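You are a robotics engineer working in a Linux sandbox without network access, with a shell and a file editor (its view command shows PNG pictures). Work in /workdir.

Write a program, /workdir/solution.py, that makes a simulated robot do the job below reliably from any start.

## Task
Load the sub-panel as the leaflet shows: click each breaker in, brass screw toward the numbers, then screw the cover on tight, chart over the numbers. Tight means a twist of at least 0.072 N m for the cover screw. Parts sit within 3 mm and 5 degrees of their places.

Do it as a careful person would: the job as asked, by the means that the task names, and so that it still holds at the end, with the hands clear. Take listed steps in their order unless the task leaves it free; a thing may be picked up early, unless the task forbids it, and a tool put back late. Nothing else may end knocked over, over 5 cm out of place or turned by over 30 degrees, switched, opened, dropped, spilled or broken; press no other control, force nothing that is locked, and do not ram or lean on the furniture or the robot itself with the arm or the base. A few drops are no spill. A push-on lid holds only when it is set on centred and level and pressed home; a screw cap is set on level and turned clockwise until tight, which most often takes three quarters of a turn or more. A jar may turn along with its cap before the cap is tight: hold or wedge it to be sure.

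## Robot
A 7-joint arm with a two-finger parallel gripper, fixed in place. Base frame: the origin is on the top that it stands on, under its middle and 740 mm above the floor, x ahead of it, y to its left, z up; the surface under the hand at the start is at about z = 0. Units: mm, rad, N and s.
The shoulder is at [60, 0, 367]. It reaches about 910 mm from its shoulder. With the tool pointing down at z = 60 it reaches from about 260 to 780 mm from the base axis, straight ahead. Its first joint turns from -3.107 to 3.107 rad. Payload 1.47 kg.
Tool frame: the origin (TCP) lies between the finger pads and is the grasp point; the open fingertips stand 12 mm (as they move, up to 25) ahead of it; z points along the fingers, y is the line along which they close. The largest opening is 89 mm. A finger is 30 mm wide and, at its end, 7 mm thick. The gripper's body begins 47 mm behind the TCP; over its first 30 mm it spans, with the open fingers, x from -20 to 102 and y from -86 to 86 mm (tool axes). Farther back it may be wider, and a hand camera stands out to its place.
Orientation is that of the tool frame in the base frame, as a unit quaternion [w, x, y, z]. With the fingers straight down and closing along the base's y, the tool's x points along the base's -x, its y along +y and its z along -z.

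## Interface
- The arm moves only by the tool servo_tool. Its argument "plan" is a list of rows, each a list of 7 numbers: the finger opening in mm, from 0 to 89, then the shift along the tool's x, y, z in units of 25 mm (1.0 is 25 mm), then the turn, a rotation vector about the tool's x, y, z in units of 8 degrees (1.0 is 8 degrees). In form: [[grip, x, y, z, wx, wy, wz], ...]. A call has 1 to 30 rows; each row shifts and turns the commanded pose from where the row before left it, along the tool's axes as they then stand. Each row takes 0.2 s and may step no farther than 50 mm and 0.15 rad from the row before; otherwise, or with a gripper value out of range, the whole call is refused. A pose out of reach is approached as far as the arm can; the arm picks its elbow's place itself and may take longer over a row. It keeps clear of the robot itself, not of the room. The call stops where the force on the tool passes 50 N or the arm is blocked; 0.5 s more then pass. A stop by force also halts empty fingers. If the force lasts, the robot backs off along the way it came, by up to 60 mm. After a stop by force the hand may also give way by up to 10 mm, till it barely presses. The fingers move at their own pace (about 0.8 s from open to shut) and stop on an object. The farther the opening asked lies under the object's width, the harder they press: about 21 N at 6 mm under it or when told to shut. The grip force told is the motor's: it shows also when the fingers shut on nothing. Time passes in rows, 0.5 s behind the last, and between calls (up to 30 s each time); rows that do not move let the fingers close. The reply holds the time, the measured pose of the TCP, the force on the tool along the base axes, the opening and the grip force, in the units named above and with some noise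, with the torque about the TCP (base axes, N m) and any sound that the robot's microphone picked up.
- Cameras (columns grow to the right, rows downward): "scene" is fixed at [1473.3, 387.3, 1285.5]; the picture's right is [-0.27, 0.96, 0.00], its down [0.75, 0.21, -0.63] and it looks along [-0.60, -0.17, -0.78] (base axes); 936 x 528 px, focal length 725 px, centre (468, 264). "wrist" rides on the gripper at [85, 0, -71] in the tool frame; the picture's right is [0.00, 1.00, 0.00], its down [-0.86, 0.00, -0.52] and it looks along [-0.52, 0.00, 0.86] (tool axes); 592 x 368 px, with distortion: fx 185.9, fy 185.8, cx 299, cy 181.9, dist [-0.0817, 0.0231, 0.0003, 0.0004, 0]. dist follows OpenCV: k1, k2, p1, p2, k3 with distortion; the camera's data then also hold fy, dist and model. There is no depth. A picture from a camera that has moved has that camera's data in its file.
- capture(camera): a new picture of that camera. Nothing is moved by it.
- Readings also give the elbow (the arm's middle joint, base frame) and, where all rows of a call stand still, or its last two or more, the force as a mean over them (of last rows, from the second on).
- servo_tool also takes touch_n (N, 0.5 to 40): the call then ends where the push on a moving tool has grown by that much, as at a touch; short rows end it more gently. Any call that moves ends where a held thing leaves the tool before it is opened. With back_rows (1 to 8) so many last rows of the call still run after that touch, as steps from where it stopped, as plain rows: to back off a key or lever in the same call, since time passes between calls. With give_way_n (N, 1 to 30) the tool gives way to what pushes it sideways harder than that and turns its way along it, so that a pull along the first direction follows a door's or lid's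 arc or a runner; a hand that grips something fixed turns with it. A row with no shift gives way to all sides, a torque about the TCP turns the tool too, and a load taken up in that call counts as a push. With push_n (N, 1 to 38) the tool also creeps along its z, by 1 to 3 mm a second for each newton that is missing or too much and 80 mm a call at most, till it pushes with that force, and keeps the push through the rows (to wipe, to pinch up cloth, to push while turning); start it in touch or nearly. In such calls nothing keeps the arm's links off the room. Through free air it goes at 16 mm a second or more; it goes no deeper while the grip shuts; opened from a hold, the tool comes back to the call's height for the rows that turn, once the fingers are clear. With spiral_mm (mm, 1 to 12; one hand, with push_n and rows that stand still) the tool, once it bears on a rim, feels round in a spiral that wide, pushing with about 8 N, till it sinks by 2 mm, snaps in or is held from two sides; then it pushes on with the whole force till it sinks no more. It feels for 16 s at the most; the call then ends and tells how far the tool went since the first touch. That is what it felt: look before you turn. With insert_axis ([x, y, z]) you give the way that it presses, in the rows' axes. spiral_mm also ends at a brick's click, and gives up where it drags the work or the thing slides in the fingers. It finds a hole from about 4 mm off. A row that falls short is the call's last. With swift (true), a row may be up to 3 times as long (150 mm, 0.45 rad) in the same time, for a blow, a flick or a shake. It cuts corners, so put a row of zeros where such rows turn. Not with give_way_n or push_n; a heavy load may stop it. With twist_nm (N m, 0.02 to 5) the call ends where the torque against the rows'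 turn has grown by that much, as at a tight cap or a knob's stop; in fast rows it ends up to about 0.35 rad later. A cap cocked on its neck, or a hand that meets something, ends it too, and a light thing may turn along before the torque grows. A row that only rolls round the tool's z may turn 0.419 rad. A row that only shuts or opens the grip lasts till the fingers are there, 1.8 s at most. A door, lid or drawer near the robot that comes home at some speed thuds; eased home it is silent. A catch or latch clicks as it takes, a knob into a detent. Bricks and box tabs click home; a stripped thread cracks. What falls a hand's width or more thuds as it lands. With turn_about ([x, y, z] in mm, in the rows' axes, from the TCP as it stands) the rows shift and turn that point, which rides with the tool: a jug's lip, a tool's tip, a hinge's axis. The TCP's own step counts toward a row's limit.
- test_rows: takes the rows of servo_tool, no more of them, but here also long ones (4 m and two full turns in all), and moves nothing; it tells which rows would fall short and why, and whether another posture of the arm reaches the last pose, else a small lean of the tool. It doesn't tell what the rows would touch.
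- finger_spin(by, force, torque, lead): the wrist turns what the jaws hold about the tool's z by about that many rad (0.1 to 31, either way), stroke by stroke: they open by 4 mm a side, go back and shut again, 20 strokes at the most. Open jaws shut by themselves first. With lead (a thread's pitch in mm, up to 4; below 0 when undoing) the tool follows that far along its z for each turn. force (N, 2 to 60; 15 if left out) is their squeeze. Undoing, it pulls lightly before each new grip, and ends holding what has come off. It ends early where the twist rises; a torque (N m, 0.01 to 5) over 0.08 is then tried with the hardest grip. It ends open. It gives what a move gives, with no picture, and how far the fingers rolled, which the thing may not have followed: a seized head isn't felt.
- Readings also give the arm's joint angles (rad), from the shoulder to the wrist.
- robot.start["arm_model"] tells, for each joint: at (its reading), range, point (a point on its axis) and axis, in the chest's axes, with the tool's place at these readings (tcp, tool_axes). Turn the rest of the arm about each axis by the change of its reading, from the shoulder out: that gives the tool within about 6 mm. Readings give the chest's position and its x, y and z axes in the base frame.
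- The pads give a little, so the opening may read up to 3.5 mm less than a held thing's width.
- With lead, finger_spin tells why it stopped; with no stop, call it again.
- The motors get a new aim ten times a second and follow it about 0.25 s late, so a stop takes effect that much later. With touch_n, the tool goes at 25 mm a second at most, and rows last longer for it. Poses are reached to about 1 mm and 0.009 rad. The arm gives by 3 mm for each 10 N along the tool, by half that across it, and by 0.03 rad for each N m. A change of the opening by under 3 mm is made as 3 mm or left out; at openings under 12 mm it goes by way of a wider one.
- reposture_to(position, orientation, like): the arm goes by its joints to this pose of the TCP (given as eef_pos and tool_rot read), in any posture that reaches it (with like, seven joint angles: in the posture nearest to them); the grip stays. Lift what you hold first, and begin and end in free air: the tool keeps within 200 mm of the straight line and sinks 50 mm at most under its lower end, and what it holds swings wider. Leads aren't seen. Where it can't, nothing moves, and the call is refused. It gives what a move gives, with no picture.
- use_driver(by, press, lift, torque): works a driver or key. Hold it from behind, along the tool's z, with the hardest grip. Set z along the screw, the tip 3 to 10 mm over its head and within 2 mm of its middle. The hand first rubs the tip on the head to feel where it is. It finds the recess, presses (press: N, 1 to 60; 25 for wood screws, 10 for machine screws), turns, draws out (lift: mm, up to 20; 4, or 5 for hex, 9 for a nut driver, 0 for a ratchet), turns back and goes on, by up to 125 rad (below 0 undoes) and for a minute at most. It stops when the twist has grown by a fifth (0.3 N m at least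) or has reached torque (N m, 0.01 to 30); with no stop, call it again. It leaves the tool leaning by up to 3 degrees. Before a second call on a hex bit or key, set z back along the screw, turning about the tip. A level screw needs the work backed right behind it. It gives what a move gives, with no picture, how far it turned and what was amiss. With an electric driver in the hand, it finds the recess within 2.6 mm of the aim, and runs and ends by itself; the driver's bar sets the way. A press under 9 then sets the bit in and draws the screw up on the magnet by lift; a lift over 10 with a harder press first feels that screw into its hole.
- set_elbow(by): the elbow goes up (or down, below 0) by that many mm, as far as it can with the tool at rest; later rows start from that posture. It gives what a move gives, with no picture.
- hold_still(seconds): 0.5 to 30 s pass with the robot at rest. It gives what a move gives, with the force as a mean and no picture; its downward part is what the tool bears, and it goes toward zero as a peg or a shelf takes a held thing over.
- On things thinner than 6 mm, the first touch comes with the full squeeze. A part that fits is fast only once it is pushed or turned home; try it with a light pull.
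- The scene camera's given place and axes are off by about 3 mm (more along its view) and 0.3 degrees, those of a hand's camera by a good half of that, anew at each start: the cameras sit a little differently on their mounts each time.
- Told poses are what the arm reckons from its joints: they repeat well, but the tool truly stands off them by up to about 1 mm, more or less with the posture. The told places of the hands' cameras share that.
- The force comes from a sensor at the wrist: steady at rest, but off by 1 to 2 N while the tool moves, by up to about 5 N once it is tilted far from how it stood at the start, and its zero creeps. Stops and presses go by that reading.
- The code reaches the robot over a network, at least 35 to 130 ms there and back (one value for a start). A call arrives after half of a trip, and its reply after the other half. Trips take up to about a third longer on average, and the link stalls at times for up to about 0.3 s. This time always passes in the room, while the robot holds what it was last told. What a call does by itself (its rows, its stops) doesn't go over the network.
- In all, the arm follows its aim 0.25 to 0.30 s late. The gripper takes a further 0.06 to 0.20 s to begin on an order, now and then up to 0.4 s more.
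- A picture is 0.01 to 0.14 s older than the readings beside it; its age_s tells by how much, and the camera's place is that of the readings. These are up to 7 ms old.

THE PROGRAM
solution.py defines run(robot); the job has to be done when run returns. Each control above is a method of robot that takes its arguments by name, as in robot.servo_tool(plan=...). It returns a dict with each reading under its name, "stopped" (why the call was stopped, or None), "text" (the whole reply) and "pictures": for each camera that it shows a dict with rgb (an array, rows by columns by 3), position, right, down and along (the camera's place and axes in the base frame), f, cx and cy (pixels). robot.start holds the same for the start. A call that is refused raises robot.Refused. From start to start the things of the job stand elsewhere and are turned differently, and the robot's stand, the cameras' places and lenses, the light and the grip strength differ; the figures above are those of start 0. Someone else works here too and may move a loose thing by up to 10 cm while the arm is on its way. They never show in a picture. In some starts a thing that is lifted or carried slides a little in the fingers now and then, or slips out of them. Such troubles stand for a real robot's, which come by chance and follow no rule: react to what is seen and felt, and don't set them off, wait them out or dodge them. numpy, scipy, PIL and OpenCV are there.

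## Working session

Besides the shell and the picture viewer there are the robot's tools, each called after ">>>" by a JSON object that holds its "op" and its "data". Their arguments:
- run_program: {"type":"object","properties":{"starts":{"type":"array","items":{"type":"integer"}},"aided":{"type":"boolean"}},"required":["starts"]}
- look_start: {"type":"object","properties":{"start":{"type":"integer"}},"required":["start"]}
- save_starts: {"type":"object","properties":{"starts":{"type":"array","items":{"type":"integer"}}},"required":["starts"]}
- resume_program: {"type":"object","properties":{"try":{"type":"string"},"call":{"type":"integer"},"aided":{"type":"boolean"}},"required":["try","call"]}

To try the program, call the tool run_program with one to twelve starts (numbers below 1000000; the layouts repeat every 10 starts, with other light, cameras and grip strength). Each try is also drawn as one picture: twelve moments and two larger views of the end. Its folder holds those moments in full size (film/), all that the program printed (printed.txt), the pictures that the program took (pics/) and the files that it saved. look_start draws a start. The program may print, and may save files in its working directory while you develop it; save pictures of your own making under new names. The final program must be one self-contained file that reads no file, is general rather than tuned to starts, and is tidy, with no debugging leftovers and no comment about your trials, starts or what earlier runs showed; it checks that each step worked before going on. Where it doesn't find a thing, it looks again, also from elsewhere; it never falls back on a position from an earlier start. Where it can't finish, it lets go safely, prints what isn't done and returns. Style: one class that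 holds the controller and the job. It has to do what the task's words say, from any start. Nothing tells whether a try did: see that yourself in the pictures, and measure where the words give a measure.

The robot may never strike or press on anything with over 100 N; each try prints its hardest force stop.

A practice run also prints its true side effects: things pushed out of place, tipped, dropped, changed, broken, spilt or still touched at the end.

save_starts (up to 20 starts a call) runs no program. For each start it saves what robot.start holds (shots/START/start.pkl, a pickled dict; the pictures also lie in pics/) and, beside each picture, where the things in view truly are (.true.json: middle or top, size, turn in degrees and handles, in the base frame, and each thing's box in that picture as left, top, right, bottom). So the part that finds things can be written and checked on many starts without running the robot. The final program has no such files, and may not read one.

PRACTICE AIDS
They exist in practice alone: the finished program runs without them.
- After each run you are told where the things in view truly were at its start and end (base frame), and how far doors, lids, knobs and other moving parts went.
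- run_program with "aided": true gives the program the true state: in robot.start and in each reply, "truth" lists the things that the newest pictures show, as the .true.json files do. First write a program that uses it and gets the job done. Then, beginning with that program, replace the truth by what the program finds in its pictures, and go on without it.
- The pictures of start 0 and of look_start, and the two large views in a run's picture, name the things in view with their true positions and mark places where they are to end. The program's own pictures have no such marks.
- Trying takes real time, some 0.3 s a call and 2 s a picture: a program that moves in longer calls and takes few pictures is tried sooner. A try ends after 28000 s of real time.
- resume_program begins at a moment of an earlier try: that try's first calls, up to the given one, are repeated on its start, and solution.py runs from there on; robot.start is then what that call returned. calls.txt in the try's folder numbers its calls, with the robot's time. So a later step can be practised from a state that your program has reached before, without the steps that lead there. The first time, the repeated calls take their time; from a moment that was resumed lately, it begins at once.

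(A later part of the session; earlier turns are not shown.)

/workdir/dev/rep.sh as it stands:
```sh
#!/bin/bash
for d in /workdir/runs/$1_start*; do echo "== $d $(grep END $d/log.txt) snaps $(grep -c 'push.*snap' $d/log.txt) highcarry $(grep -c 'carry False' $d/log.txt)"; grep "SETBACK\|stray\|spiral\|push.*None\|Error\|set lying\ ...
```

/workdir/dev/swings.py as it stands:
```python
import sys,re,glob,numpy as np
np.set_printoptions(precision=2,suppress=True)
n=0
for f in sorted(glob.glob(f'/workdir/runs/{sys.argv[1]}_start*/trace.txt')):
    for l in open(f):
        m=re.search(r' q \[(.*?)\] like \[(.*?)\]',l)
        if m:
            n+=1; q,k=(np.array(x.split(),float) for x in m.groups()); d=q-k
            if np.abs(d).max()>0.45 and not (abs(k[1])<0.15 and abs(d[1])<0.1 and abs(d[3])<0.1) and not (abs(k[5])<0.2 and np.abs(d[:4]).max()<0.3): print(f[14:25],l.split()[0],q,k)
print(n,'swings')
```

>>> {"op": "run_program", "data": {"starts": [90,91,92,93,94,95,96,97,98,99], "aided": true}}

```text
start 90: the program ran to its end; ended at 2053 s after 1167 calls; force stops 0; side effects: none; picture: runs/047_start90/film.png
truly, at the start (base frame, mm): grey sub-panel middle [605.0, 89.0, 33.0], turned 45.0 degrees; sub-panel cover middle [741.0, 437.0, 29.0], turned 119.0 degrees; twenty amp breaker middle [294.0, -316.0, 12.0], turned -46.0 degrees; ground fault breaker middle [362.0, -12.0, 12.0], turned 56.0 degrees; ground fault breaker middle [339.0, 141.0, 12.0], turned 40.0 degrees; fifteen amp breaker middle [460.0, 206.0, 12.0], turned 157.0 degrees; twenty amp breaker middle [530.0, -163.0, 12.0], turned 58.0 degrees; fifteen amp breaker middle [357.0, -209.0, 12.0], turned -41.0 degrees; ground fault breaker middle [185.0, -74.0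, 37.0], turned -30.0 degrees; fifteen amp breaker middle [268.0, 62.0, 12.0], turned 53.0 degrees; twenty amp breaker middle [463.0, -264.0, 12.0], turned 166.0 degrees; fifteen amp breaker middle [343.0, -111.0, 37.0], turned 43.0 degrees; cover screw middle [436.0, -345.0, 4.0], turned -75.0 degrees; cover screw middle [408.0, 82.0, 4.0], turned 0.0 degrees; leaflet middle [277.0, 314.0, 133.0], turned 43.0 degrees
truly, at the end (base frame, mm): grey sub-panel middle [605.0, 89.0, 33.0], turned 45.0 degrees; sub-panel cover middle [604.0, 89.0, 79.0], turned 45.0 degrees; twenty amp breaker middle [668.0, 151.0, 53.0], turned 45.0 degrees; ground fault breaker middle [560.0, 44.0, 53.0], turned 45.0 degrees; ground fault breaker middle [632.0, 116.0, 53.0], turned 45.0 degrees; fifteen amp breaker middle [614.0, 98.0, 53.0], turned 45.0 degrees; twenty amp breaker middle [596.0, 80.0, 53.0], turned 45.0 degrees; fifteen amp breaker middle [650.0, 133.0, 53.0], turned 45.0 degrees; ground fault breaker middle [542.0, 26.0, 53.0], turned 45.0 degrees; fifteen amp breaker middle [686.0, 169.0, 53.0], turned 45.0 degrees; twenty amp breaker middle [524.0, 8.0, 53.0], turned 45.0 degrees; fifteen amp breaker middle [578.0, 62.0, 53.0], turned 45.0 degrees; cover screw middle [670.0, 24.0, 63.0], turned 112.0 degrees
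The sub-panel is loaded and its cover is screwed on tight.
filled 10 calls 1166

start 91: the program ran to its end; ended at 2270 s after 1295 calls; force stops 0; side effects: none; picture: runs/047_start91/film.png
truly, at the start (base frame, mm): grey sub-panel middle [576.0, 122.0, 33.0], turned 45.0 degrees; sub-panel cover middle [741.0, 464.0, 29.0], turned 154.0 degrees; twenty amp breaker middle [301.0, -309.0, 12.0], turned 114.0 degrees; ground fault breaker middle [335.0, 136.0, 12.0], turned -14.0 degrees; ground fault breaker middle [459.0, -141.0, 12.0], turned -6.0 degrees; fifteen amp breaker middle [295.0, 29.0, 12.0], turned -134.0 degrees; twenty amp breaker middle [294.0, -142.0, 12.0], turned -121.0 degrees; fifteen amp breaker middle [501.0, -211.0, 12.0], turned -21.0 degrees; ground fault breaker middle [379.0, -45.0, 12.0], turned 98.0 degrees; fifteen amp breaker middle [407.0, 221.0, 12.0], turned -42.0 degrees; twenty amp breaker middle [434.0, -279.0, 12.0], turned 157.0 degrees; fifteen amp breaker middle [207.0, -191.0, 12.0], turned -160.0 degrees; cover screw middle [260.0, -248.0, 4.0], turned -46.0 degrees; cover screw middle [227.0, 121.0, 4.0], turned 38.0 degrees; cross screwdriver middle [661.0, -36.0, 15.0], turned 42.0 degrees
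truly, at the end (base frame, mm): grey sub-panel middle [576.0, 122.0, 33.0], turned 45.0 degrees; sub-panel cover middle [576.0, 122.0, 79.0], turned 45.0 degrees; twenty amp breaker middle [495.0, 41.0, 53.0], turned 45.0 degrees; ground fault breaker middle [603.0, 149.0, 53.0], turned 45.0 degrees; ground fault breaker middle [531.0, 77.0, 53.0], turned 45.0 degrees; fifteen amp breaker middle [657.0, 203.0, 53.0], turned 45.0 degrees; twenty amp breaker middle [567.0, 113.0, 53.0], turned 45.0 degrees; fifteen amp breaker middle [549.0, 95.0, 53.0], turned 45.0 degrees; ground fault breaker middle [513.0, 59.0, 53.0], turned 45.0 degrees; fifteen amp breaker middle [621.0, 167.0, 53.0], turned 45.0 degrees; twenty amp breaker middle [639.0, 185.0, 53.0], turned 45.0 degrees; fifteen amp breaker middle [585.0, 131.0, 53.0], turned 45.0 degrees; cover screw middle [641.0, 57.0, 63.0], turned -154.0 degrees
The sub-panel is loaded and its cover is screwed on tight.
filled 10 calls 1294

start 92: the program ran to its end; ended at 1931 s after 1120 calls; force stops 0; side effects: none; picture: runs/047_start92/film.png
truly, at the start (base frame, mm): grey sub-panel middle [534.0, -184.0, 33.0], turned 95.0 degrees; sub-panel cover middle [895.0, -140.0, 26.0], turned -66.0 degrees; twenty amp breaker middle [3.0, -406.0, 12.0], turned 94.0 degrees; ground fault breaker middle [131.0, -453.0, 12.0], turned -86.0 degrees; ground fault breaker middle [331.0, -164.0, 12.0], turned -37.0 degrees; fifteen amp breaker middle [201.0, -141.0, 37.0], turned 0.0 degrees; twenty amp breaker middle [196.0, -43.0, 12.0], turned 3.0 degrees; fifteen amp breaker middle [217.0, -337.0, 12.0], turned 174.0 degrees; ground fault breaker middle [211.0, -234.0, 12.0], turned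 177.0 degrees; fifteen amp breaker middle [331.0, -282.0, 12.0], turned 125.0 degrees; twenty amp breaker middle [107.0, -329.0, 37.0], turned 91.0 degrees; fifteen amp breaker middle [295.0, -401.0, 12.0], turned 2.0 degrees; cross screwdriver middle [473.0, -404.0, 15.0], turned 7.0 degrees; leaflet middle [379.0, 129.0, 133.0], turned 0.0 degrees
truly, at the end (base frame, mm): grey sub-panel middle [534.0, -184.0, 33.0], turned 95.0 degrees; sub-panel cover middle [534.0, -183.0, 79.0], turned 95.0 degrees; twenty amp breaker middle [535.0, -197.0, 53.0], turned 95.0 degrees; ground fault breaker middle [540.0, -247.0, 53.0], turned 95.0 degrees; ground fault breaker middle [531.0, -146.0, 53.0], turned 95.0 degrees; fifteen amp breaker middle [538.0, -222.0, 53.0], turned 95.0 degrees; twenty amp breaker middle [526.0, -95.0, 53.0], turned 95.0 degrees; fifteen amp breaker middle [529.0, -121.0, 53.0], turned 95.0 degrees; ground fault breaker middle [542.0, -273.0, 53.0], turned 95.0 degrees; fifteen amp breaker middle [524.0, -70.0, 53.0], turned 95.0 degrees; twenty amp breaker middle [544.0, -298.0, 53.0], turned 95.0 degrees; fifteen amp breaker middle [533.0, -171.0, 53.0], turned 95.0 degrees; cover screw middle [626.0, -176.0, 63.0], turned 20.0 degrees; cross screwdriver middle [471.0, -405.0, 15.0], turned 6.0 degrees
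The sub-panel is loaded and its cover is screwed on tight.
filled 10 calls 1118

start 93: the program ran to its end; ended at 1965 s after 1104 calls; force stops 0; side effects: none; picture: runs/047_start93/film.png
truly, at the start (base frame, mm): grey sub-panel middle [605.0, 18.0, 33.0], turned 45.0 degrees; sub-panel cover middle [812.0, 270.0, 29.0], turned -58.0 degrees; twenty amp breaker middle [510.0, -275.0, 12.0], turned -71.0 degrees; ground fault breaker middle [326.0, -431.0, 12.0], turned -120.0 degrees; ground fault breaker middle [354.0, -70.0, 12.0], turned -60.0 degrees; fifteen amp breaker middle [216.0, -258.0, 37.0], turned 130.0 degrees; twenty amp breaker middle [440.0, 138.0, 12.0], turned 77.0 degrees; fifteen amp breaker middle [289.0, -316.0, 12.0], turned -51.0 degrees; ground fault breaker middle [444.0, -151.0, 12.0], turned -24.0 degrees; fifteen amp breaker middle [339.0, 62.0, 12.0], turned 105.0 degrees; twenty amp breaker middle [450.0, -382.0, 12.0], turned -84.0 degrees; fifteen amp breaker middle [326.0, -214.0, 12.0], turned -38.0 degrees; cover screw middle [360.0, -275.0, 4.0], turned 46.0 degrees; cover screw middle [397.0, 5.0, 4.0], turned -72.0 degrees
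truly, at the end (base frame, mm): grey sub-panel middle [605.0, 18.0, 33.0], turned 45.0 degrees; sub-panel cover middle [605.0, 18.0, 79.0], turned 45.0 degrees; twenty amp breaker middle [524.0, -63.0, 53.0], turned 45.0 degrees; ground fault breaker middle [542.0, -45.0, 53.0], turned 45.0 degrees; ground fault breaker middle [560.0, -27.0, 53.0], turned 45.0 degrees; fifteen amp breaker middle [578.0, -9.0, 53.0], turned 45.0 degrees; twenty amp breaker middle [668.0, 81.0, 53.0], turned 45.0 degrees; fifteen amp breaker middle [650.0, 63.0, 53.0], turned 45.0 degrees; ground fault breaker middle [632.0, 45.0, 53.0], turned 45.0 degrees; fifteen amp breaker middle [614.0, 27.0, 53.0], turned 45.0 degrees; twenty amp breaker middle [596.0, 9.0, 53.0], turned 45.0 degrees; fifteen amp breaker middle [685.0, 99.0, 53.0], turned 45.0 degrees; cover screw middle [670.0, -47.0, 63.0], turned -131.0 degrees
The sub-panel is loaded and its cover is screwed on tight.
filled 10 calls 1104

start 94: the program ran to its end; ended at 2100 s after 1191 calls; force stops 0; side effects: none; picture: runs/047_start94/film.png
truly, at the start (base frame, mm): grey sub-panel middle [573.0, 119.0, 33.0], turned 44.0 degrees; sub-panel cover middle [756.0, 476.0, 29.0], turned 44.0 degrees; twenty amp breaker middle [357.0, -172.0, 12.0], turned -21.0 degrees; ground fault breaker middle [260.0, 35.0, 12.0], turned -55.0 degrees; ground fault breaker middle [213.0, -181.0, 12.0], turned 135.0 degrees; fifteen amp breaker middle [545.0, -181.0, 12.0], turned 171.0 degrees; twenty amp breaker middle [465.0, -92.0, 12.0], turned -134.0 degrees; fifteen amp breaker middle [437.0, -143.0, 37.0], turned 43.0 degrees; ground fault breaker middle [472.0, 278.0, 12.0], turned 179.0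 degrees; fifteen amp breaker middle [380.0, -20.0, 12.0], turned -93.0 degrees; twenty amp breaker middle [256.0, -293.0, 12.0], turned 67.0 degrees; fifteen amp breaker middle [295.0, -83.0, 12.0], turned -115.0 degrees; cover screw middle [320.0, -161.0, 4.0], turned 163.0 degrees; cover screw middle [323.0, 156.0, 4.0], turned -24.0 degrees
truly, at the end (base frame, mm): grey sub-panel middle [574.0, 119.0, 33.0], turned 44.0 degrees; sub-panel cover middle [573.0, 119.0, 79.0], turned 44.0 degrees; twenty amp breaker middle [565.0, 110.0, 53.0], turned 44.0 degrees; ground fault breaker middle [528.0, 75.0, 53.0], turned 44.0 degrees; ground fault breaker middle [510.0, 57.0, 53.0], turned 44.0 degrees; fifteen amp breaker middle [583.0, 128.0, 53.0], turned 44.0 degrees; twenty amp breaker middle [638.0, 180.0, 53.0], turned 44.0 degrees; fifteen amp breaker middle [546.0, 92.0, 53.0], turned 44.0 degrees; ground fault breaker middle [601.0, 145.0, 53.0], turned 44.0 degrees; fifteen amp breaker middle [656.0, 198.0, 53.0], turned 44.0 degrees; twenty amp breaker middle [491.0, 40.0, 53.0], turned 44.0 degrees; fifteen amp breaker middle [620.0, 163.0, 53.0], turned 44.0 degrees; cover screw middle [637.0, 52.0, 63.0], turned -137.0 degrees
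The sub-panel is loaded and its cover is screwed on tight.
filled 10 calls 1191

start 95: the program ran to its end; ended at 1840 s after 1023 calls; force stops 0; side effects: none; picture: runs/047_start95/film.png
truly, at the start (base frame, mm): grey sub-panel middle [605.0, 18.0, 33.0], turned 45.0 degrees; sub-panel cover middle [749.0, 326.0, 29.0], turned -46.0 degrees; twenty amp breaker middle [352.0, -429.0, 12.0], turned -29.0 degrees; ground fault breaker middle [348.0, -80.0, 12.0], turned 35.0 degrees; ground fault breaker middle [523.0, -220.0, 12.0], turned -58.0 degrees; fifteen amp breaker middle [365.0, 57.0, 12.0], turned -159.0 degrees; twenty amp breaker middle [473.0, -348.0, 12.0], turned -48.0 degrees; fifteen amp breaker middle [281.0, -356.0, 12.0], turned 49.0 degrees; ground fault breaker middle [564.0, 250.0, 12.0], turned 46.0 degrees; fifteen amp breaker middle [489.0, 187.0, 12.0], turned 54.0 degrees; twenty amp breaker middle [429.0, -272.0, 12.0], turned 132.0 degrees; fifteen amp breaker middle [349.0, -241.0, 12.0], turned 121.0 degrees; cover screw middle [413.0, 87.0, 4.0], turned -174.0 degrees; cross screwdriver middle [682.0, -121.0, 15.0], turned 38.0 degrees
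truly, at the end (base frame, mm): grey sub-panel middle [606.0, 17.0, 33.0], turned 45.0 degrees; sub-panel cover middle [606.0, 17.0, 79.0], turned 45.0 degrees; twenty amp breaker middle [525.0, -63.0, 53.0], turned 45.0 degrees; ground fault breaker middle [543.0, -46.0, 53.0], turned 45.0 degrees; ground fault breaker middle [632.0, 44.0, 53.0], turned 45.0 degrees; fifteen amp breaker middle [686.0, 98.0, 53.0], turned 45.0 degrees; twenty amp breaker middle [597.0, 8.0, 53.0], turned 45.0 degrees; fifteen amp breaker middle [579.0, -10.0, 53.0], turned 45.0 degrees; ground fault breaker middle [561.0, -28.0, 53.0], turned 45.0 degrees; fifteen amp breaker middle [614.0, 26.0, 53.0], turned 45.0 degrees; twenty amp breaker middle [668.0, 80.0, 53.0], turned 45.0 degrees; fifteen amp breaker middle [650.0, 62.0, 53.0], turned 45.0 degrees; cover screw middle [671.0, -47.0, 63.0], turned -132.0 degrees; cross screwdriver middle [682.0, -119.0, 15.0], turned 39.0 degrees
The sub-panel is loaded and its cover is screwed on tight.
filled 10 calls 1023

start 96: the program ran to its end; ended at 2265 s after 1188 calls; force stops 0; side effects: none; picture: runs/047_start96/film.png
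truly, at the start (base frame, mm): grey sub-panel middle [603.0, 31.0, 33.0], turned 43.0 degrees; sub-panel cover middle [792.0, 365.0, 29.0], turned 153.0 degrees; twenty amp breaker middle [512.0, -278.0, 12.0], turned 16.0 degrees; ground fault breaker middle [246.0, -252.0, 12.0], turned 144.0 degrees; ground fault breaker middle [477.0, -163.0, 37.0], turned 119.0 degrees; fifteen amp breaker middle [338.0, 26.0, 12.0], turned 94.0 degrees; twenty amp breaker middle [349.0, -464.0, 12.0], turned 53.0 degrees; fifteen amp breaker middle [417.0, -108.0, 12.0], turned 35.0 degrees; ground fault breaker middle [503.0, 195.0, 12.0], turned -75.0 degrees; fifteen amp breaker middle [217.0, -49.0, 12.0], turned -95.0 degrees; twenty amp breaker middle [444.0, -358.0, 12.0], turned -11.0 degrees; fifteen amp breaker middle [390.0, -231.0, 12.0], turned 121.0 degrees; cover screw middle [325.0, -375.0, 4.0], turned 61.0 degrees; cover screw middle [314.0, -174.0, 4.0], turned 130.0 degrees
truly, at the end (base frame, mm): grey sub-panel middle [604.0, 31.0, 33.0], turned 43.0 degrees; sub-panel cover middle [604.0, 31.0, 79.0], turned 43.0 degrees; twenty amp breaker middle [669.0, 92.0, 53.0], turned 43.0 degrees; ground fault breaker middle [557.0, -12.0, 53.0], turned 43.0 degrees; ground fault breaker middle [539.0, -29.0, 53.0], turned 43.0 degrees; fifteen amp breaker middle [650.0, 75.0, 53.0], turned 43.0 degrees; twenty amp breaker middle [595.0, 23.0, 53.0], turned 43.0 degrees; fifteen amp breaker middle [613.0, 40.0, 53.0], turned 43.0 degrees; ground fault breaker middle [632.0, 57.0, 53.0], turned 43.0 degrees; fifteen amp breaker middle [688.0, 109.0, 53.0], turned 42.0 degrees; twenty amp breaker middle [520.0, -47.0, 53.0], turned 43.0 degrees; fifteen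 amp breaker middle [576.0, 5.0, 53.0], turned 43.0 degrees; cover screw middle [667.0, -36.0, 63.0], turned -172.0 degrees
The sub-panel is loaded and its cover is screwed on tight.
filled 10 calls 1188

start 97: the program ran to its end; ended at 2114 s after 1184 calls; force stops 0; side effects: none; picture: runs/047_start97/film.png
truly, at the start (base frame, mm): grey sub-panel middle [600.0, 30.0, 33.0], turned 42.0 degrees; sub-panel cover middle [833.0, 232.0, 29.0], turned 131.0 degrees; twenty amp breaker middle [439.0, -351.0, 12.0], turned 99.0 degrees; ground fault breaker middle [294.0, -276.0, 37.0], turned 50.0 degrees; ground fault breaker middle [547.0, -203.0, 37.0], turned 52.0 degrees; fifteen amp breaker middle [442.0, -145.0, 12.0], turned 36.0 degrees; twenty amp breaker middle [279.0, 20.0, 12.0], turned 52.0 degrees; fifteen amp breaker middle [472.0, -249.0, 37.0], turned 43.0 degrees; ground fault breaker middle [531.0, 241.0, 12.0], turned -11.0 degrees; fifteen amp breaker middle [263.0, -323.0, 12.0], turned 52.0 degrees; twenty amp breaker middle [538.0, -301.0, 12.0], turned 13.0 degrees; fifteen amp breaker middle [346.0, -197.0, 12.0], turned -85.0 degrees; cover screw middle [413.0, 58.0, 4.0], turned -159.0 degrees; cover screw middle [333.0, -363.0, 4.0], turned -164.0 degrees; cross screwdriver middle [673.0, -111.0, 15.0], turned 42.0 degrees
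truly, at the end (base frame, mm): grey sub-panel middle [601.0, 30.0, 33.0], turned 42.0 degrees; sub-panel cover middle [601.0, 30.0, 79.0], turned 42.0 degrees; twenty amp breaker middle [517.0, -47.0, 53.0], turned 42.0 degrees; ground fault breaker middle [629.0, 55.0, 53.0], turned 42.0 degrees; ground fault breaker middle [536.0, -30.0, 53.0], turned 43.0 degrees; fifteen amp breaker middle [686.0, 107.0, 53.0], turned 43.0 degrees; twenty amp breaker middle [667.0, 90.0, 53.0], turned 42.0 degrees; fifteen amp breaker middle [573.0, 4.0, 53.0], turned 42.0 degrees; ground fault breaker middle [554.0, -13.0, 53.0], turned 42.0 degrees; fifteen amp breaker middle [610.0, 38.0, 53.0], turned 42.0 degrees; twenty amp breaker middle [592.0, 21.0, 53.0], turned 42.0 degrees; fifteen amp breaker middle [648.0, 73.0, 53.0], turned 42.0 degrees; cover screw middle [663.0, -38.0, 63.0], turned -161.0 degrees; cross screwdriver middle [675.0, -112.0, 15.0], turned 42.0 degrees
The sub-panel is loaded and its cover is screwed on tight.
filled 10 calls 1184

start 98: the program ran to its end; ended at 1854 s after 1013 calls; force stops 0; side effects: none; picture: runs/047_start98/film.png
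truly, at the start (base frame, mm): grey sub-panel middle [614.0, 119.0, 33.0], turned -44.0 degrees; sub-panel cover middle [817.0, 369.0, 28.0], turned -69.0 degrees; twenty amp breaker middle [360.0, -431.0, 12.0], turned 105.0 degrees; ground fault breaker middle [576.0, -258.0, 12.0], turned -72.0 degrees; ground fault breaker middle [343.0, -240.0, 12.0], turned -86.0 degrees; fifteen amp breaker middle [292.0, -51.0, 37.0], turned 24.0 degrees; twenty amp breaker middle [447.0, -358.0, 12.0], turned 43.0 degrees; fifteen amp breaker middle [511.0, -253.0, 12.0], turned 107.0 degrees; ground fault breaker middle [248.0, -330.0, 12.0], turned -123.0 degrees; fifteen amp breaker middle [425.0, -138.0, 12.0], turned 16.0 degrees; twenty amp breaker middle [568.0, -82.0, 12.0], turned -42.0 degrees; fifteen amp breaker middle [474.0, 6.0, 12.0], turned 76.0 degrees; cover screw middle [345.0, 104.0, 4.0], turned -150.0 degrees; cover screw middle [532.0, -163.0, 3.0], turned 178.0 degrees; leaflet middle [291.0, 239.0, 133.0], turned 49.0 degrees; cross screwdriver middle [700.0, -100.0, 15.0], turned 41.0 degrees
truly, at the end (base frame, mm): grey sub-panel middle [615.0, 119.0, 33.0], turned -44.0 degrees; sub-panel cover middle [614.0, 119.0, 79.0], turned -44.0 degrees; twenty amp breaker middle [532.0, 198.0, 53.0], turned -44.0 degrees; ground fault breaker middle [642.0, 92.0, 53.0], turned -44.0 degrees; ground fault breaker middle [551.0, 180.0, 53.0], turned -44.0 degrees; fifteen amp breaker middle [587.0, 145.0, 53.0], turned -44.0 degrees; twenty amp breaker middle [606.0, 128.0, 53.0], turned -44.0 degrees; fifteen amp breaker middle [661.0, 75.0, 53.0], turned -44.0 degrees; ground fault breaker middle [569.0, 163.0, 53.0], turned -44.0 degrees;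 fifteen amp breaker middle [698.0, 40.0, 53.0], turned -44.0 degrees; twenty amp breaker middle [679.0, 57.0, 53.0], turned -44.0 degrees; fifteen amp breaker middle [624.0, 110.0, 53.0], turned -44.0 degrees; cover screw middle [679.0, 185.0, 63.0], turned 77.0 degrees
The sub-panel is loaded and its cover is screwed on tight.
filled 10 calls 1013

start 99: the program ran to its end; ended at 2253 s after 1248 calls; force stops 0; side effects: none; picture: runs/047_start99/film.png
truly, at the start (base frame, mm): grey sub-panel middle [534.0, 88.0, 33.0], turned 45.0 degrees; sub-panel cover middle [795.0, 377.0, 26.0], turned 123.0 degrees; twenty amp breaker middle [278.0, -340.0, 12.0], turned -122.0 degrees; ground fault breaker middle [128.0, -190.0, 12.0], turned -123.0 degrees; ground fault breaker middle [518.0, -191.0, 12.0], turned 81.0 degrees; fifteen amp breaker middle [305.0, -200.0, 12.0], turned -133.0 degrees; twenty amp breaker middle [298.0, -41.0, 12.0], turned -81.0 degrees; fifteen amp breaker middle [339.0, 128.0, 12.0], turned -48.0 degrees; ground fault breaker middle [195.0, 42.0, 12.0], turned -98.0 degrees; fifteen amp breaker middle [452.0, 252.0, 12.0], turned 133.0 degrees; twenty amp breaker middle [431.0, -264.0, 12.0], turned 112.0 degrees; fifteen amp breaker middle [398.0, -104.0, 12.0], turned 147.0 degrees; cover screw middle [391.0, -201.0, 4.0], turned 32.0 degrees; cover screw middle [220.0, -209.0, 4.0], turned -87.0 degrees
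truly, at the end (base frame, mm): grey sub-panel middle [534.0, 89.0, 33.0], turned 45.0 degrees; sub-panel cover middle [534.0, 89.0, 79.0], turned 45.0 degrees; twenty amp breaker middle [453.0, 8.0, 53.0], turned 45.0 degrees; ground fault breaker middle [489.0, 44.0, 53.0], turned 45.0 degrees; ground fault breaker middle [471.0, 26.0, 53.0], turned 45.0 degrees; fifteen amp breaker middle [507.0, 62.0, 53.0], turned 45.0 degrees; twenty amp breaker middle [597.0, 152.0, 53.0], turned 45.0 degrees; fifteen amp breaker middle [543.0, 98.0, 53.0], turned 45.0 degrees; ground fault breaker middle [561.0, 116.0, 53.0], turned 45.0 degrees; fifteen amp breaker middle [579.0, 134.0, 53.0], turned 45.0 degrees; twenty amp breaker middle [525.0, 80.0, 53.0], turned 45.0 degrees; fifteen amp breaker middle [615.0, 169.0, 53.0], turned 45.0 degrees
The sub-panel is loaded and its cover is screwed on tight.
filled 10 calls 1247
```

```bash
cd /workdir/dev; ./rep.sh 047 130 12; python3 swings.py 047; grep -h twists ../runs/047_*/log.txt | sed 's/.*\] \[\(0\..*\)\] \[.*/\1/' | awk '{print $(NF-1), $NF}' | tr '\n' ';'
```

```text
== /workdir/runs/047_start90 1166 t2053 END 1011.46 122.08 snaps 10 highcarry 1
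125 t205 set lying 120.0 42 [444.59 -57.27]
260 t408 set lying 75.0 42 [536.94 254.51]
479 t761 set lying 120.0 42 [406.77 212.05]
682 t1079 SETBACK no way to take the screw
703 t1103 breakers 0 of 0
722 t1135 SETBACK no way to take the screw
743 t1160 breakers 0 of 0
== /workdir/runs/047_start91 1294 t2270 END 1134.64 170.89 snaps 10 highcarry 1
49 t94 SETBACK something lies in the way
76 t128 breakers 10 of 10
95 t169 SETBACK something lies in the way
119 t197 breakers 10 of 10
272 t446 SETBACK the arm was stopped: the held thing left the tool; the commanded pose is now the measured one
295 t475 breakers 7 of 7
326 t542 SETBACK the arm was stopped: stopped in row 10: the held thing left the tool; the commanded pose is now the measured one
352 t571 breakers 7 of 7
547 t870 SETBACK the arm was stopped: the held thing left the tool; the commanded pose is now the measured one
570 t899 breakers 4 of 4
574 t914 set lying 110.0 75 [301.71 143.2 ]
746 t1180 set lying 90.0 46.5 [ 321.86 -108.93]
== /workdir/runs/047_start92 1118 t1931 END 960.49 118.26 snaps 10 highcarry 1
353 t549 SETBACK something lies in the way
378 t585 breakers 3 of 3
434 t672 set lying 130.0 75 [ 295.87 -115.07]
441 t687 SETBACK the arm was stopped: stopped in row 7: the held thing left the tool; the commanded pose is now the measured one
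462 t712 breakers 2 of 2
465 t725 set lying 120.0 42 [ 239.96 -217.68]
== /workdir/runs/047_start93 1104 t1965 END 948.62 100.83 snaps 10 highcarry 0
== /workdir/runs/047_start94 1191 t2100 END 1044.94 140.81 snaps 10 highcarry 0
228 t377 SETBACK a breaker is not where it was
248 t398 stray head blue 0.9994173 [ 454. -111.   43.]
260 t427 stray blue [10010.69 10009.83  9995.16  9981.    9969.87  9961.39  9960.29  9956.48]
260 t427 breakers 7 of 7
399 t660 set lying 90.0 42 [544.11 386.  ]
518 t839 set lying 90.0 75 [ 339.23 -185.63]
585 t939 set lying 110.0 75 [ 399.39 -176.04]
== /workdir/runs/047_start95 1023 t1840 END 897.48 103.78 snaps 9 highcarry 0
333 t545 set lying 90.0 46.5 [ 494.1  -179.37]
400 t642 push [-0.12 -0.02 -0.05] [-4.   0.8 -2.3] None
== /workdir/runs/047_start96 1188 t2265 END 1070.73 97.28 snaps 10 highcarry 0
276 t482 set lying 75.0 42 [409.41  83.68]
422 t735 set lying 90.0 46.5 [ 341.78 -259.86]
== /workdir/runs/047_start97 1184 t2114 END 1095.51 137.68 snaps 10 highcarry 0
280 t477 SETBACK no yellow breaker is in sight
301 t502 stray head yellow 0.99346066 [ 310. -243.   43.]
313 t530 stray yellow [9925.34 9925.2  9908.1  9905.5  9897.34 9866.73 9856.52 9853.14]
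313 t530 breakers 4 of 4
423 t720 SETBACK a breaker is not where it was
443 t744 breakers 2 of 2
== /workdir/runs/047_start98 1013 t1854 END 938.85 119.93 snaps 10 highcarry 0
41 t83 SETBACK the fingers met something
62 t109 breakers 10 of 10
333 t542 set lying 90.0 46.5 [ 377.48 -272.33]
450 t728 SETBACK the fingers met something
472 t755 breakers 2 of 2
== /workdir/runs/047_start99 1247 t2252 END 1114.31 123.57 snaps 10 highcarry 1
42 t79 SETBACK the fingers shut on the wrong width
63 t103 breakers 10 of 10
156 t274 set lying 90.0 46.5 [ 130.22 -266.15]
375 t630 set lying 90.0 46.5 [278.09 131.03]
438 t724 set lying 90.0 42 [321.94 178.1 ]
559 t903 set lying 120.0 42 [331.6  -34.62]
1137 t2080 SETBACK the driver did not find the screw's recess
1166 t2121 breakers 0 of 0
1942 swings
67.16] None;0.21 0.21;0.25 0.21;] None;68.77] None;69.13] None;0.19 0.25;0.19 0.23;68.91] None;68.87] None;0.18 0.23;] None;] None;] None;69.09] None;0.2 0.28;68.77] None;68.97] None;68.79] None;68.98] None;67.78] None;58.78] None;68.97] None;69.08] None;
```

View /workdir/runs/047_start99/film.png

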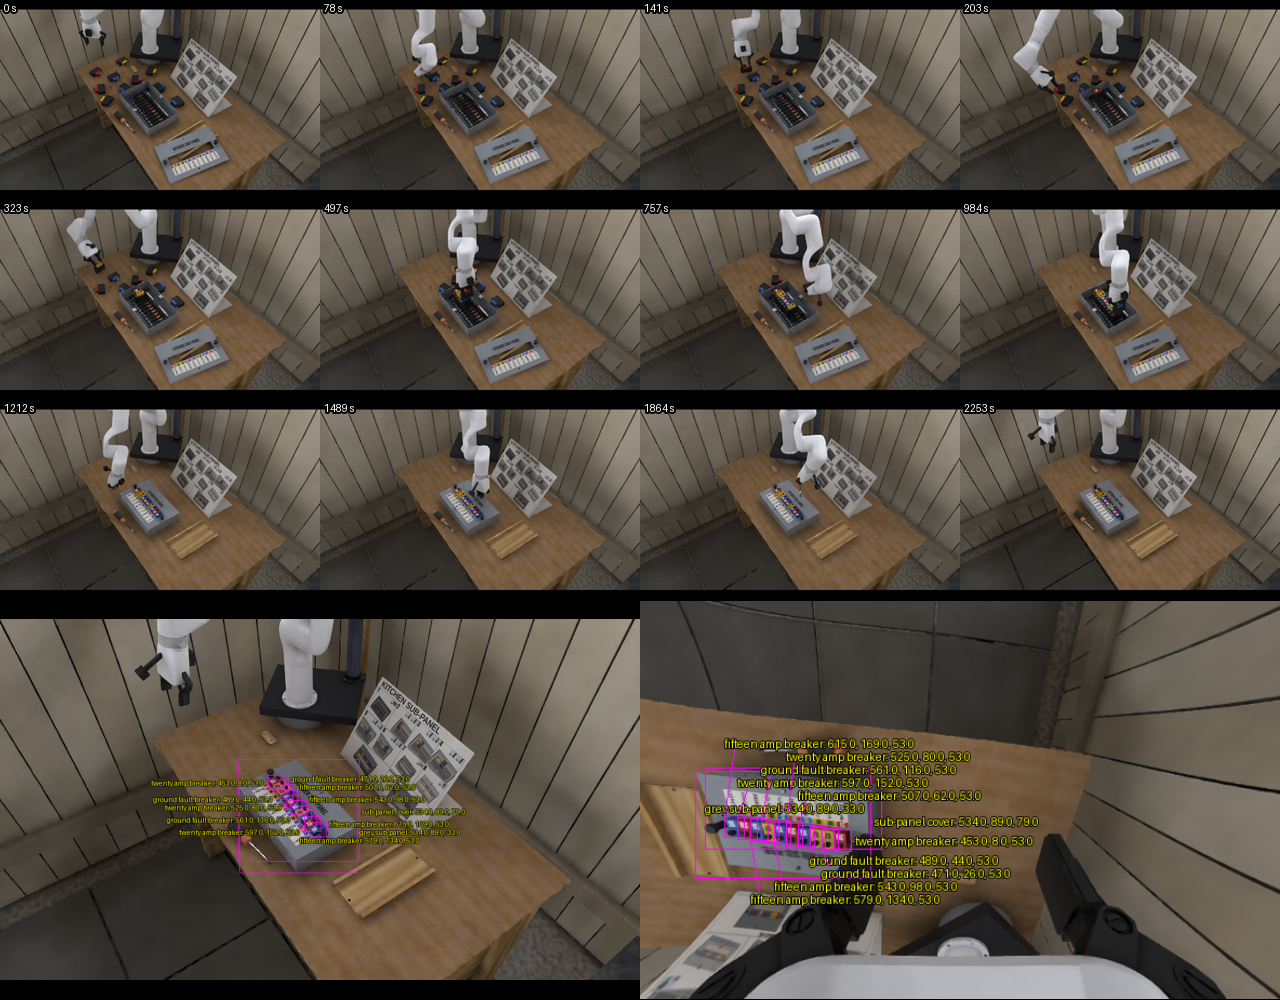

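```bash
cd /workdir/runs; for s in 90 91 92 93 94 95 96 97 98 99; do echo "== $s"; awk '/stage 17/{p=1} p' 047_start$s/log.txt | grep -v "carry\|CHECKPOINT\|END" | tr -s ' ' | cut -c1-200; done
```

```text
== 90
1033 t1831 driver 0.71 [-0.25 0.62 -0.03] [691.36 -75.79 14.99]
1041 t1842 took 32.8 [ 0.9 0. -0.44]
1054 t1869 recess 3 1.26 [-1.69 -1.08 3. ]
1078 t1900 twists 160.0 -0.04 [ 0.13 0.03 -0.23] [ 0. 0.03 -0.03 0.02 0.02 0.02 0.03 0.02 0.05 0.05 0.01 0.04 0.06 0.07 0.08 0.06 0.08 0.08 0.07 0.11 0.12 0.07] [540.67 153. 67.16] None
1119 t1982 recess 15 -1.2 [12.48 1.32 2.3 ]
1128 t1992 twists 36.0 -0.03 [0.75 0.32 0.01] [0. 0.04 0.08 0.17 0.13 0.21 0.21] [540.78 154.9 69.3 ] None
1139 t2014 recess 1 0.53 [0.85 1.51 2.5 ]
1146 t2022 twists 28.0 -0.0 [0.45 0.55 0.57] [0. 0.04 0.07 0.25 0.21] [669.85 19.72 68.42] None
1154 t2039 down -3.84
1162 t2048 driver 0.65 [-2.3 -8.16 -0.18] [695.24 -80.49 14.98]
== 91
1137 t2027 driver 0.73 [-0.88 2.23 -0.45] [617.84 -74.92 14.61]
1140 t2033 shift 31.8 [ 0.07 0.12 -0.99] [-209.06 69.03 -14.23]
1156 t2058 down -0.39
1162 t2068 driver 0.57 [-0.04 0.46 -0.39] [ 413.53 -159.65 14.61]
1175 t2085 took 32.8 [ 0.9 0. -0.44]
1176 t2088 no hop 0 23 44 [-0.07 0. 0.06 -0. -0.03 0.04 0.01]
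1193 t2123 recess 4 0.83 [1.95 0.22 2. ]
1209 t2142 twists 88.0 -0.04 [ 0.04 -1.36 -3.71] [ 0. -0. 0.02 0.03 0.01 0.06 0.07 0.07 0.04 0.12 0.13 0.15 0.21 0.23] [512.36 187. 69. ] None
1237 t2189 recess 8 0.01 [-2.25 -1.45 2.4 ]
1248 t2202 twists 52.0 -0.01 [-0.21 -0.16 -3.83] [ 0. 0.01 -0. -0.04 0.04 0.14 0.15 0.23 0.17] [643.57 53.72 68.77] None
1263 t2223 down 5.99
1269 t2231 driver 0.65 [-2.35 -0.19 0.19] [ 411.25 -161.41 15.35]
1269 t2231 shift 31.8 [ 0.07 0.12 -0.99] [221.69 -28.2 14.76]
1283 t2257 down 0.64
1290 t2265 driver 0.76 [0.73 0.34 0.04] [619.04 -74.18 14.99]
== 92
1036 t1809 driver 0.71 [-0.46 1.25 -0.42] [ 415.4 -410.8 14.61]
1046 t1823 took 33.3 [ 0.9 0. -0.44]
1047 t1826 no hop 0 26 53 [-0.03 0. 0.03 -0. -0.02 0.02 0.01]
1056 t1845 recess 0 1.02 [ 0.49 -0.55 2.1 ]
1072 t1864 twists 92.0 -0.01 [-0.32 -0.06 -0.84] [ 0. -0. 0. 0.01 -0.01 0.01 0.03 0. 0.01 0.03 0.1 0.14 0.17 0.18] [ 442.48 -191.49 69.13] None
1081 t1884 recess 0 0.52 [-1.21 -0.17 2. ]
1090 t1894 twists 36.0 0.01 [-0.24 -0.22 -0.93] [0. 0.02 0.1 0.08 0.14 0.19 0.25] [ 627.15 -177.04 68.62] None
1105 t1915 down 2.5
1112 t1924 driver 0.71 [-2.55 -0.73 -0.2 ] [ 412.83 -412.21 14.98]
== 93
977 t1748 driver 0.77 [-0.25 5.09 -0.02] [708.45 -92.34 15. ]
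980 t1754 shift 31.8 [ 0.32 0.35 -0.88] [-219.43 -16.97 -15.34]
991 t1779 down -0.2
997 t1789 driver 0.74 [ 0.24 -1.03 0.02] [ 552.72 -246.89 15. ]
1005 t1801 took 33.1 [ 0.9 0. -0.44]
1022 t1836 recess 5 2.63 [ 1.55 -3.08 1.2 ]
1032 t1846 twists 36.0 -0.03 [-0.23 0.79 -1.37] [0. 0.03 0.09 0.1 0.15 0.11 0.19 0.23] [540.61 84.2 68.99] None
1047 t1878 recess 3 0.03 [-0.05 1.36 2.2 ]
1063 t1898 twists 96.0 -0.03 [ 0.16 -0.08 -0.46] [ 0. -0.01 0.01 0.01 0.02 0.01 0.04 0.03 0.03 0.06 0.09 0.15 0.21 0.2 ] [673.34 -47.83 68.91] None
1072 t1919 down 3.2
1079 t1927 driver 0.77 [-2.9 -2.83 -0.21] [ 551.16 -251.28 14.99]
1079 t1927 shift 31.8 [ 0.32 0.35 -0.88] [222.46 16.55 15.56]
1094 t1954 down 0.09
1100 t1960 driver 0.68 [ 0.11 -0.6 0.01] [707.64 -92.9 15. ]
== 94
1109 t1970 driver 0.71 [-0.61 2.18 -0.06] [665.86 -35.25 14.99]
1117 t1981 took 32.9 [ 0.9 0. -0.44]
1134 t2016 recess 5 1.76 [ 2.26 -3.43 2.3 ]
1149 t2034 twists 80.0 -0.01 [ 0.07 1.25 -0.47] [ 0. 0.02 0.03 0.03 0.04 0.02 -0.06 0.04 0.12 0.13 0.13 0.18 0.26] [511.62 186.51 68.87] None
1164 t2063 recess 3 -0.1 [-2.65 1.43 1.5 ]
1172 t2072 twists 32.0 0.0 [ 0.36 1.56 -0.35] [0. 0.04 0.08 0.11 0.18 0.23] [642.03 51.13 69.03] None
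1180 t2086 down 3.46
1187 t2095 driver 0.67 [-1.86 -0.67 -0.15] [663.96 -37.85 14.98]
== 95
882 t1622 driver 0.77 [ 3.43 2. -0.14] [ 637.43 -156.31 14.62]
885 t1628 shift 31.8 [ 0.07 0.36 -0.93] [-195.9 59.12 -13.32]
901 t1654 down -0.48
907 t1663 driver 0.68 [ 0.3 -0.68 -0.36] [ 445.83 -229.7 14.62]
917 t1678 took 33.1 [ 0.9 0. -0.44]
918 t1680 no hop 0 None 40 [-0. -0.02 0. 0.01 -0.01 0.02 0.02]
938 t1714 recess 4 0.81 [ 0.42 -1.99 2.2 ]
953 t1733 twists 88.0 -0.01 [ 0.31 2.13 -0.61] [ 0. 0.01 -0.02 0.03 0.02 -0.01 0.01 0.04 0.04 0.1 0.09 0.18 0.18] [543.47 82.61 68.7 ] None
964 t1758 recess 1 -0.18 [-1.84 0.1 2.1 ]
981 t1779 twists 96.0 0.01 [ 0.65 1.51 -0.22] [ 0. 0.01 -0.03 -0.02 -0.02 -0.01 -0.06 -0.04 -0.05 0.03 0.1 0.13 0.12 0.17 0.16] [675.51 -47.58 68.7 ] None
993 t1797 down 2.75
999 t1804 driver 0.67 [-2.23 -0.41 0.19] [ 443.89 -230.27 15.34]
999 t1804 shift 31.8 [ 0.07 0.36 -0.93] [205.05 26.43 13.62]
1013 t1829 down 1.02
1019 t1836 driver 0.76 [ 0.59 -1.36 0.02] [ 638.66 -156.48 14.98]
== 96
1057 t2039 driver 0.68 [-2.92 -0.82 -0.23] [ 671.13 -166.91 14.98]
1069 t2055 took 32.9 [ 0.9 0. -0.44]
1082 t2084 recess 3 1.89 [-1.69 0.34 2.6 ]
1105 t2116 twists 160.0 -0.02 [ 1.4 1.91 -0.34] [ 0. 0.01 0. -0.01 -0.04 -0.04 -0.08 -0.07 -0.08 -0.09 -0.11 -0.1 -0.09 -0.09 -0.07 -0.09 -0.1 -0.08 -0.09 -0.06 -0.07] [542.46 99.29 67.4 ] None
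1134 t2179 recess 10 -0.9 [-0.86 9.83 2.1 ]
1150 t2199 twists 88.0 -0.01 [ 0.36 2.7 -0.38] [ 0. 0.01 -0.03 -0.01 -0.06 -0.01 -0.02 0.03 0.07 0.11 0.13 0.13 0.18 0.21] [542.95 98.3 69.09] None
1159 t2222 recess 0 0.45 [-0.74 0.51 1.9 ]
1170 t2234 twists 44.0 -0.03 [ 0.59 -0.07 -0.1 ] [0. 0.05 0.04 0.09 0.12 0.15 0.15 0.2 0.28] [668.63 -38.67 68.64] None
1178 t2253 down -4.96
1184 t2260 driver 0.69 [-1.9 -1.55 -0.15] [ 670.38 -167.97 14.98]
== 97
1038 t1891 driver 0.76 [-0.81 -1.41 -0.44] [ 632.3 -149.61 14.62]
1041 t1896 shift 31.8 [ 0.07 0.24 -0.97] [-199.95 81.45 -13.6 ]
1053 t1918 down -0.38
1059 t1926 driver 0.69 [ 0.19 -1.21 -0.36] [ 429.33 -222.77 14.63]
1075 t1945 took 32.8 [ 0.9 0. -0.44]
1076 t1948 no hop 0 None 40 [ 0. -0.01 0. 0.01 -0.01 0.01 0.02]
1096 t1982 recess 4 -0.1 [ 1.55 -4.16 2.1 ]
1114 t2004 twists 100.0 0.01 [-0.55 -0.23 0.4 ] [ 0. -0.01 0.02 -0.01 -0.03 -0.02 -0.01 -0.05 0. 0.02 0.09 0.13 0.11 0.16 0.19 0.24] [540.7 98.18 68.77] None
1129 t2033 recess 3 -0.03 [-1.99 1.34 1.9 ]
1138 t2044 twists 44.0 -0.0 [-0.56 -0.14 0.62] [ 0. -0. -0. 0.01 0.07 0.19 0.19] [665.51 -40.37 68.97] None
1152 t2062 down 6.89
1159 t2072 driver 0.71 [-1.44 -0.77 -0.12] [ 428.7 -223.54 14.98]
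1159 t2072 shift 31.8 [ 0.07 0.24 -0.97] [216.08 3.33 14.74]
1173 t2098 down 0.26
1180 t2109 driver 0.73 [-0.29 -1.4 -0.03] [ 633.37 -151.61 14.99]
== 98
911 t1686 driver 0.81 [-3.8 1.12 -0.3 ] [ 656.4 -137.66 14.97]
919 t1698 took 33.2 [ 0.9 0. -0.44]
949 t1755 recess 11 0.49 [-2.95 -1.34 2.1 ]
962 t1770 twists 68.0 0.02 [ 0.27 0.46 -1.59] [ 0. 0. -0. 0.03 0.01 0.05 0.06 0.12 0.14 0.2 0.24] [685.29 187.39 68.79] None
978 t1804 recess 3 -0.31 [-1.9 0.99 2.4 ]
994 t1824 twists 92.0 0.03 [-0.37 0.63 -1.26] [ 0. 0.01 0.01 -0. 0.04 0.02 -0.01 0.08 0.05 0.02 0.1 0.11 0.17 0.2 ] [551.4 50.16 68.98] None
1002 t1841 down 1.87
1009 t1849 driver 0.75 [-0.99 -0.14 -0.08] [ 654.75 -137.44 14.99]
== 99
956 t1739 driver 0.73 [-0.58 -1.39 -0.06] [624.75 -73.31 14.98]
964 t1750 took 33.2 [ 0.9 0. -0.44]
981 t1784 recess 5 2.54 [0.81 3.24 1.9 ]
1004 t1814 twists 160.0 0.03 [-0.89 -1.1 -0.93] [ 0. 0.02 0. 0. 0.04 0.02 0.03 0. 0.02 0.03 0.01 0.02 0.02 0.03 0.01 0.03 0.01 -0.01 -0.02 -0.02 -0.01] [472.64 154.16 67.78] None
1015 t1846 recess 1 -0.0 [-0.33 -1.13 2.1 ]
1039 t1877 twists 164.0 0.0 [-1.08 -1.12 -1.1 ] [ 0. 0.02 -0.04 0.05 0.04 0.01 0.04 0.04 0.02 0.05 0.04 0.03 0.04 0.05 0.05 0.05 0.04 0.07 0.08 0.1 0.09 0.12] [468.84 155.9 58.78] None
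1137 t2080 SETBACK the driver did not find the screw's recess
1144 t2094 down -2.46
1166 t2121 again 0.85 [-0. -0.55 0. ]
1166 t2121 again 0.85 [ 0.37 -0.24 -0.16]
1166 t2121 breakers 0 of 0
1170 t2128 driver 0.72 [-3.73 0.51 -0.29] [621.31 -74.64 14.97]
1178 t2140 took 33.2 [ 0.9 0. -0.44]
1185 t2158 recess 0 2.21 [ 0.01 -0.61 3.3 ]
1204 t2182 twists 116.0 0.03 [-0.92 -1.08 -1.97] [ 0. -0. 0.02 -0.01 0.02 0.02 0.02 -0. -0. 0.01 0.03 0.04 0.08 0.15 0.16 0.22 0.21] [470.33 157.1 68.97] None
1214 t2209 recess 0 -0.21 [-0.25 -1.76 2.3 ]
1228 t2225 twists 72.0 0.02 [-1.18 -1.48 -1.84] [ 0. 0. 0.01 -0.02 0.03 0.02 0.05 0.1 0.15 0.16 0.22 0.17] [604.41 22.99 69.08] None
1236 t2240 down 1.97
1243 t2248 driver 0.72 [-2.45 0.24 -0.2 ] [617.74 -76.05 14.97]
```

```bash
cd /workdir/runs; awk '/stage 13/{p=1} /stage 15/{p=0} p' 047_start90/log.txt | tr -s ' ' | cut -c1-200; grep -B5 -A3 "something lies\|wrong width\|fingers met" 047_start9[1289]/log.txt | cut -c13-150 | tr -s ' '
```

```text
643 t1028 CHECKPOINT 643 stage 13
669 t1059 specks [ 0.96 436. -344. 0.93 406. 80. 0.89 -30. -174. 0.82 -86. -170. 0.82 10. -110. 0.81 -94. -122. 0.81 488. 380. 0.81 -12. -110. ]
673 t1067 screw 0.51 [ 424.5 -341.5] -120.0
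678 t1073 screw 0.91 [402.5 79. ] 11.76
682 t1079 screw 0.89 [402.5 79.5] 7.06
682 t1079 SETBACK no way to take the screw
703 t1103 again 0.84 [ 0.28 -0.7 0. ]
703 t1103 again 0.92 [ 0.49 -0.37 -0.39]
703 t1103 breakers 0 of 0
714 t1123 head 0.1 -0.66
718 t1127 screw 0.89 [402. 79.5] 7.06
722 t1135 screw 0.88 [402.5 80. ] 4.71
722 t1135 SETBACK no way to take the screw
743 t1160 again 0.85 [ 0.3 -0.59 0. ]
743 t1160 again 0.89 [ 0.47 -0.14 -0.51]
743 t1160 breakers 0 of 0
754 t1180 head 0.2 -0.76
758 t1185 screw 0.85 [402.5 80. ] 4.71
761 t1191 screw 0.88 [402.5 80. ] 4.71
764 t1194 free screw 9 [ 0.71 0. -0.7 ] [402.5 160. 4.4]
771 t1206 felt -0.0
773 t1209 carry True 70.0 8 16.0 0.36 102.55
778 t1216 down 0.2
792 t1236 head 0.4 -0.86
797 t1243 screw 0.92 [403. 159.] 9.41
801 t1250 screw 0.91 [402.5 159. ] 4.71
810 t1266 felt 0.4
812 t1268 carry True 20.0 37 0.0 0.15 126.06
817 t1274 insert [ 0.32 0.87 -0.37] [-0.12 0.57 0.02 2.25 1.68 1.12 -2.79] 8.8
823 t1282 probe [-0.09 -0.25 -5.86] 8.8
839 t1301 head 8.7 -0.66
839 t1301 CHECKPOINT 839 stage 14
845 t1308 screw 0.73 [ 24. -108.5] 9.41
848 t1314 screw 0.72 [ 28. -106.5] 7.06
854 t1327 screw 0.72 [482.5 378.5] 25.88
860 t1338 screw 0.72 [ -20. -109.] 171.76
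883 t1364 specks [ 0.95 478. -278. 0.88 -32. -172. 0.83 -86. -170. 0.82 6. -112. 0.82 112. 128. 0.81 -16. -110. 0.8 -20. -192. 0.79 -92. -122. ]
887 t1371 screw 0.91 [ 479. -273.5] -108.24
890 t1378 screw 0.93 [ 479. -273.5] -108.24
895 t1391 felt -0.0
897 t1394 carry True 20.0 32 0.0 0.41 140.0
898 t1398 insert [ 0.34 0.93 -0.17] [-0.92 1.19 0.71 1.6 0.88 1.02 -2.41] 8.8
904 t1404 probe [ 0.42 -0.67 -0.77] 8.8
911 t1412 probe [-0.38 1.23 -8.17] 8.8
929 t1432 head 8.7 -0.55
log.txt-36 t69 inspect red lying 0.97 0.08 [-0.67 0.11 0. ]
log.txt-36 t69 set upright 60.0 42 [ 319.49 -226. ]
log.txt-42 t82 carry True 20.0 61 0.0 1.09 102.38
log.txt-46 t90 held 0.68 [-0.4 0.03 0.45] [ 0.03 1.05 -0.06]
log.txt-49 t94 down 6.89
log.txt:49 t94 SETBACK something lies in the way
log.txt-51 t96 carry True 10.0 54 0.0 1.12 99.6
log.txt-55 t107 down 1.63
log.txt-76 t128 again 0.94 [0.39 0.29 0. ]

log.txt-80 t144 inspect red lying 0.94 0.01 [-0.79 -0.17 0. ]
log.txt-80 t144 set upright 60.0 42 [ 357.82 -221.35]
log.txt-89 t158 carry True 20.0 57 0.0 1.08 103.39
log.txt-92 t165 held 1.0 [-0.17 -0.04 0.41] [-0.03 0.89 0.11]
log.txt-95 t169 down 9.77
log.txt:95 t169 SETBACK something lies in the way
log.txt-119 t197 again 0.95 [0.5 0.29 0. ]
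log.txt-119 t197 again 0.88 [ 0.05 -0.13 -0.09]
log.txt-119 t197 breakers 10 of 10

log.txt-336 t523 inspect blue lying 0.94 0.47 [1.02 0.01 0. ]
log.txt-336 t523 set upright 50.0 42 [ 113.06 -336.42]
log.txt-346 t537 carry True 20.0 63 0.0 1.04 103.45
log.txt-350 t545 held 0.13 [-1.29 0.04 -1.3 ] [ 0.01 0.02 -0.01]
log.txt-353 t549 down 7.61
log.txt:353 t549 SETBACK something lies in the way
log.txt-355 t552 carry True 10.0 60 0.0 1.07 101.48
log.txt-358 t560 down 16.1
log.txt-378 t585 again 0.89 [-0.99 0.43 0. ]

log.txt-33 t50 CHECKPOINT 33 stage 1
log.txt-37 t71 inspect red lying 0.99 0.12 [-0.72 -0.15 0. ]
log.txt-37 t71 inspect blue lying 0.9 0.17 [-0.72 -0.51 0. ]
log.txt-37 t71 set upright 50.0 42 [ 350.62 -334.44]
log.txt-41 t83 met [ 0.2 -0.19 -28.46]
log.txt:41 t83 SETBACK the fingers met something
log.txt-62 t109 again 0.93 [-0.01 0.8 0. ]
log.txt-62 t109 again 0.9 [-0.18 0.07 -0.16]
log.txt-62 t109 breakers 10 of 10

log.txt-440 t711 push [0.64 0.69 0.3 ] [-21.7 -0.6 27.7] snap
log.txt-443 t715 CHECKPOINT 443 stage 9
log.txt-446 t718 inspect red lying 0.96 0.21 [-0.83 -0.28 0. ]
log.txt-446 t718 set upright 50.0 42 [510.98 -23.29]
log.txt-450 t728 met [-0.38 0.07 -3.37]
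log.txt:450 t728 SETBACK the fingers met something
log.txt-472 t755 again 0.91 [0.2 0.67 0. ]
log.txt-472 t755 again 0.91 [-0.17 0.02 0.12]
log.txt-472 t755 breakers 2 of 2

log.txt-32 t48 table 0.77 0.78 [433.58 191.37] 45.07
log.txt-32 t48 CHECKPOINT 32 stage 1
log.txt-36 t68 inspect red lying 0.97 0.13 [-1.22 0.21 0. ]
log.txt-36 t68 set upright 50.0 42 [ 295.51 -283.44]
log.txt-41 t78 width 0.0
log.txt:42 t79 SETBACK the fingers shut on the wrong width
log.txt-63 t103 again 0.96 [ 1.25 -0.16 0. ]
log.txt-63 t103 again 0.85 [ 0.01 -0.1 0.03]
log.txt-63 t103 breakers 10 of 10
```

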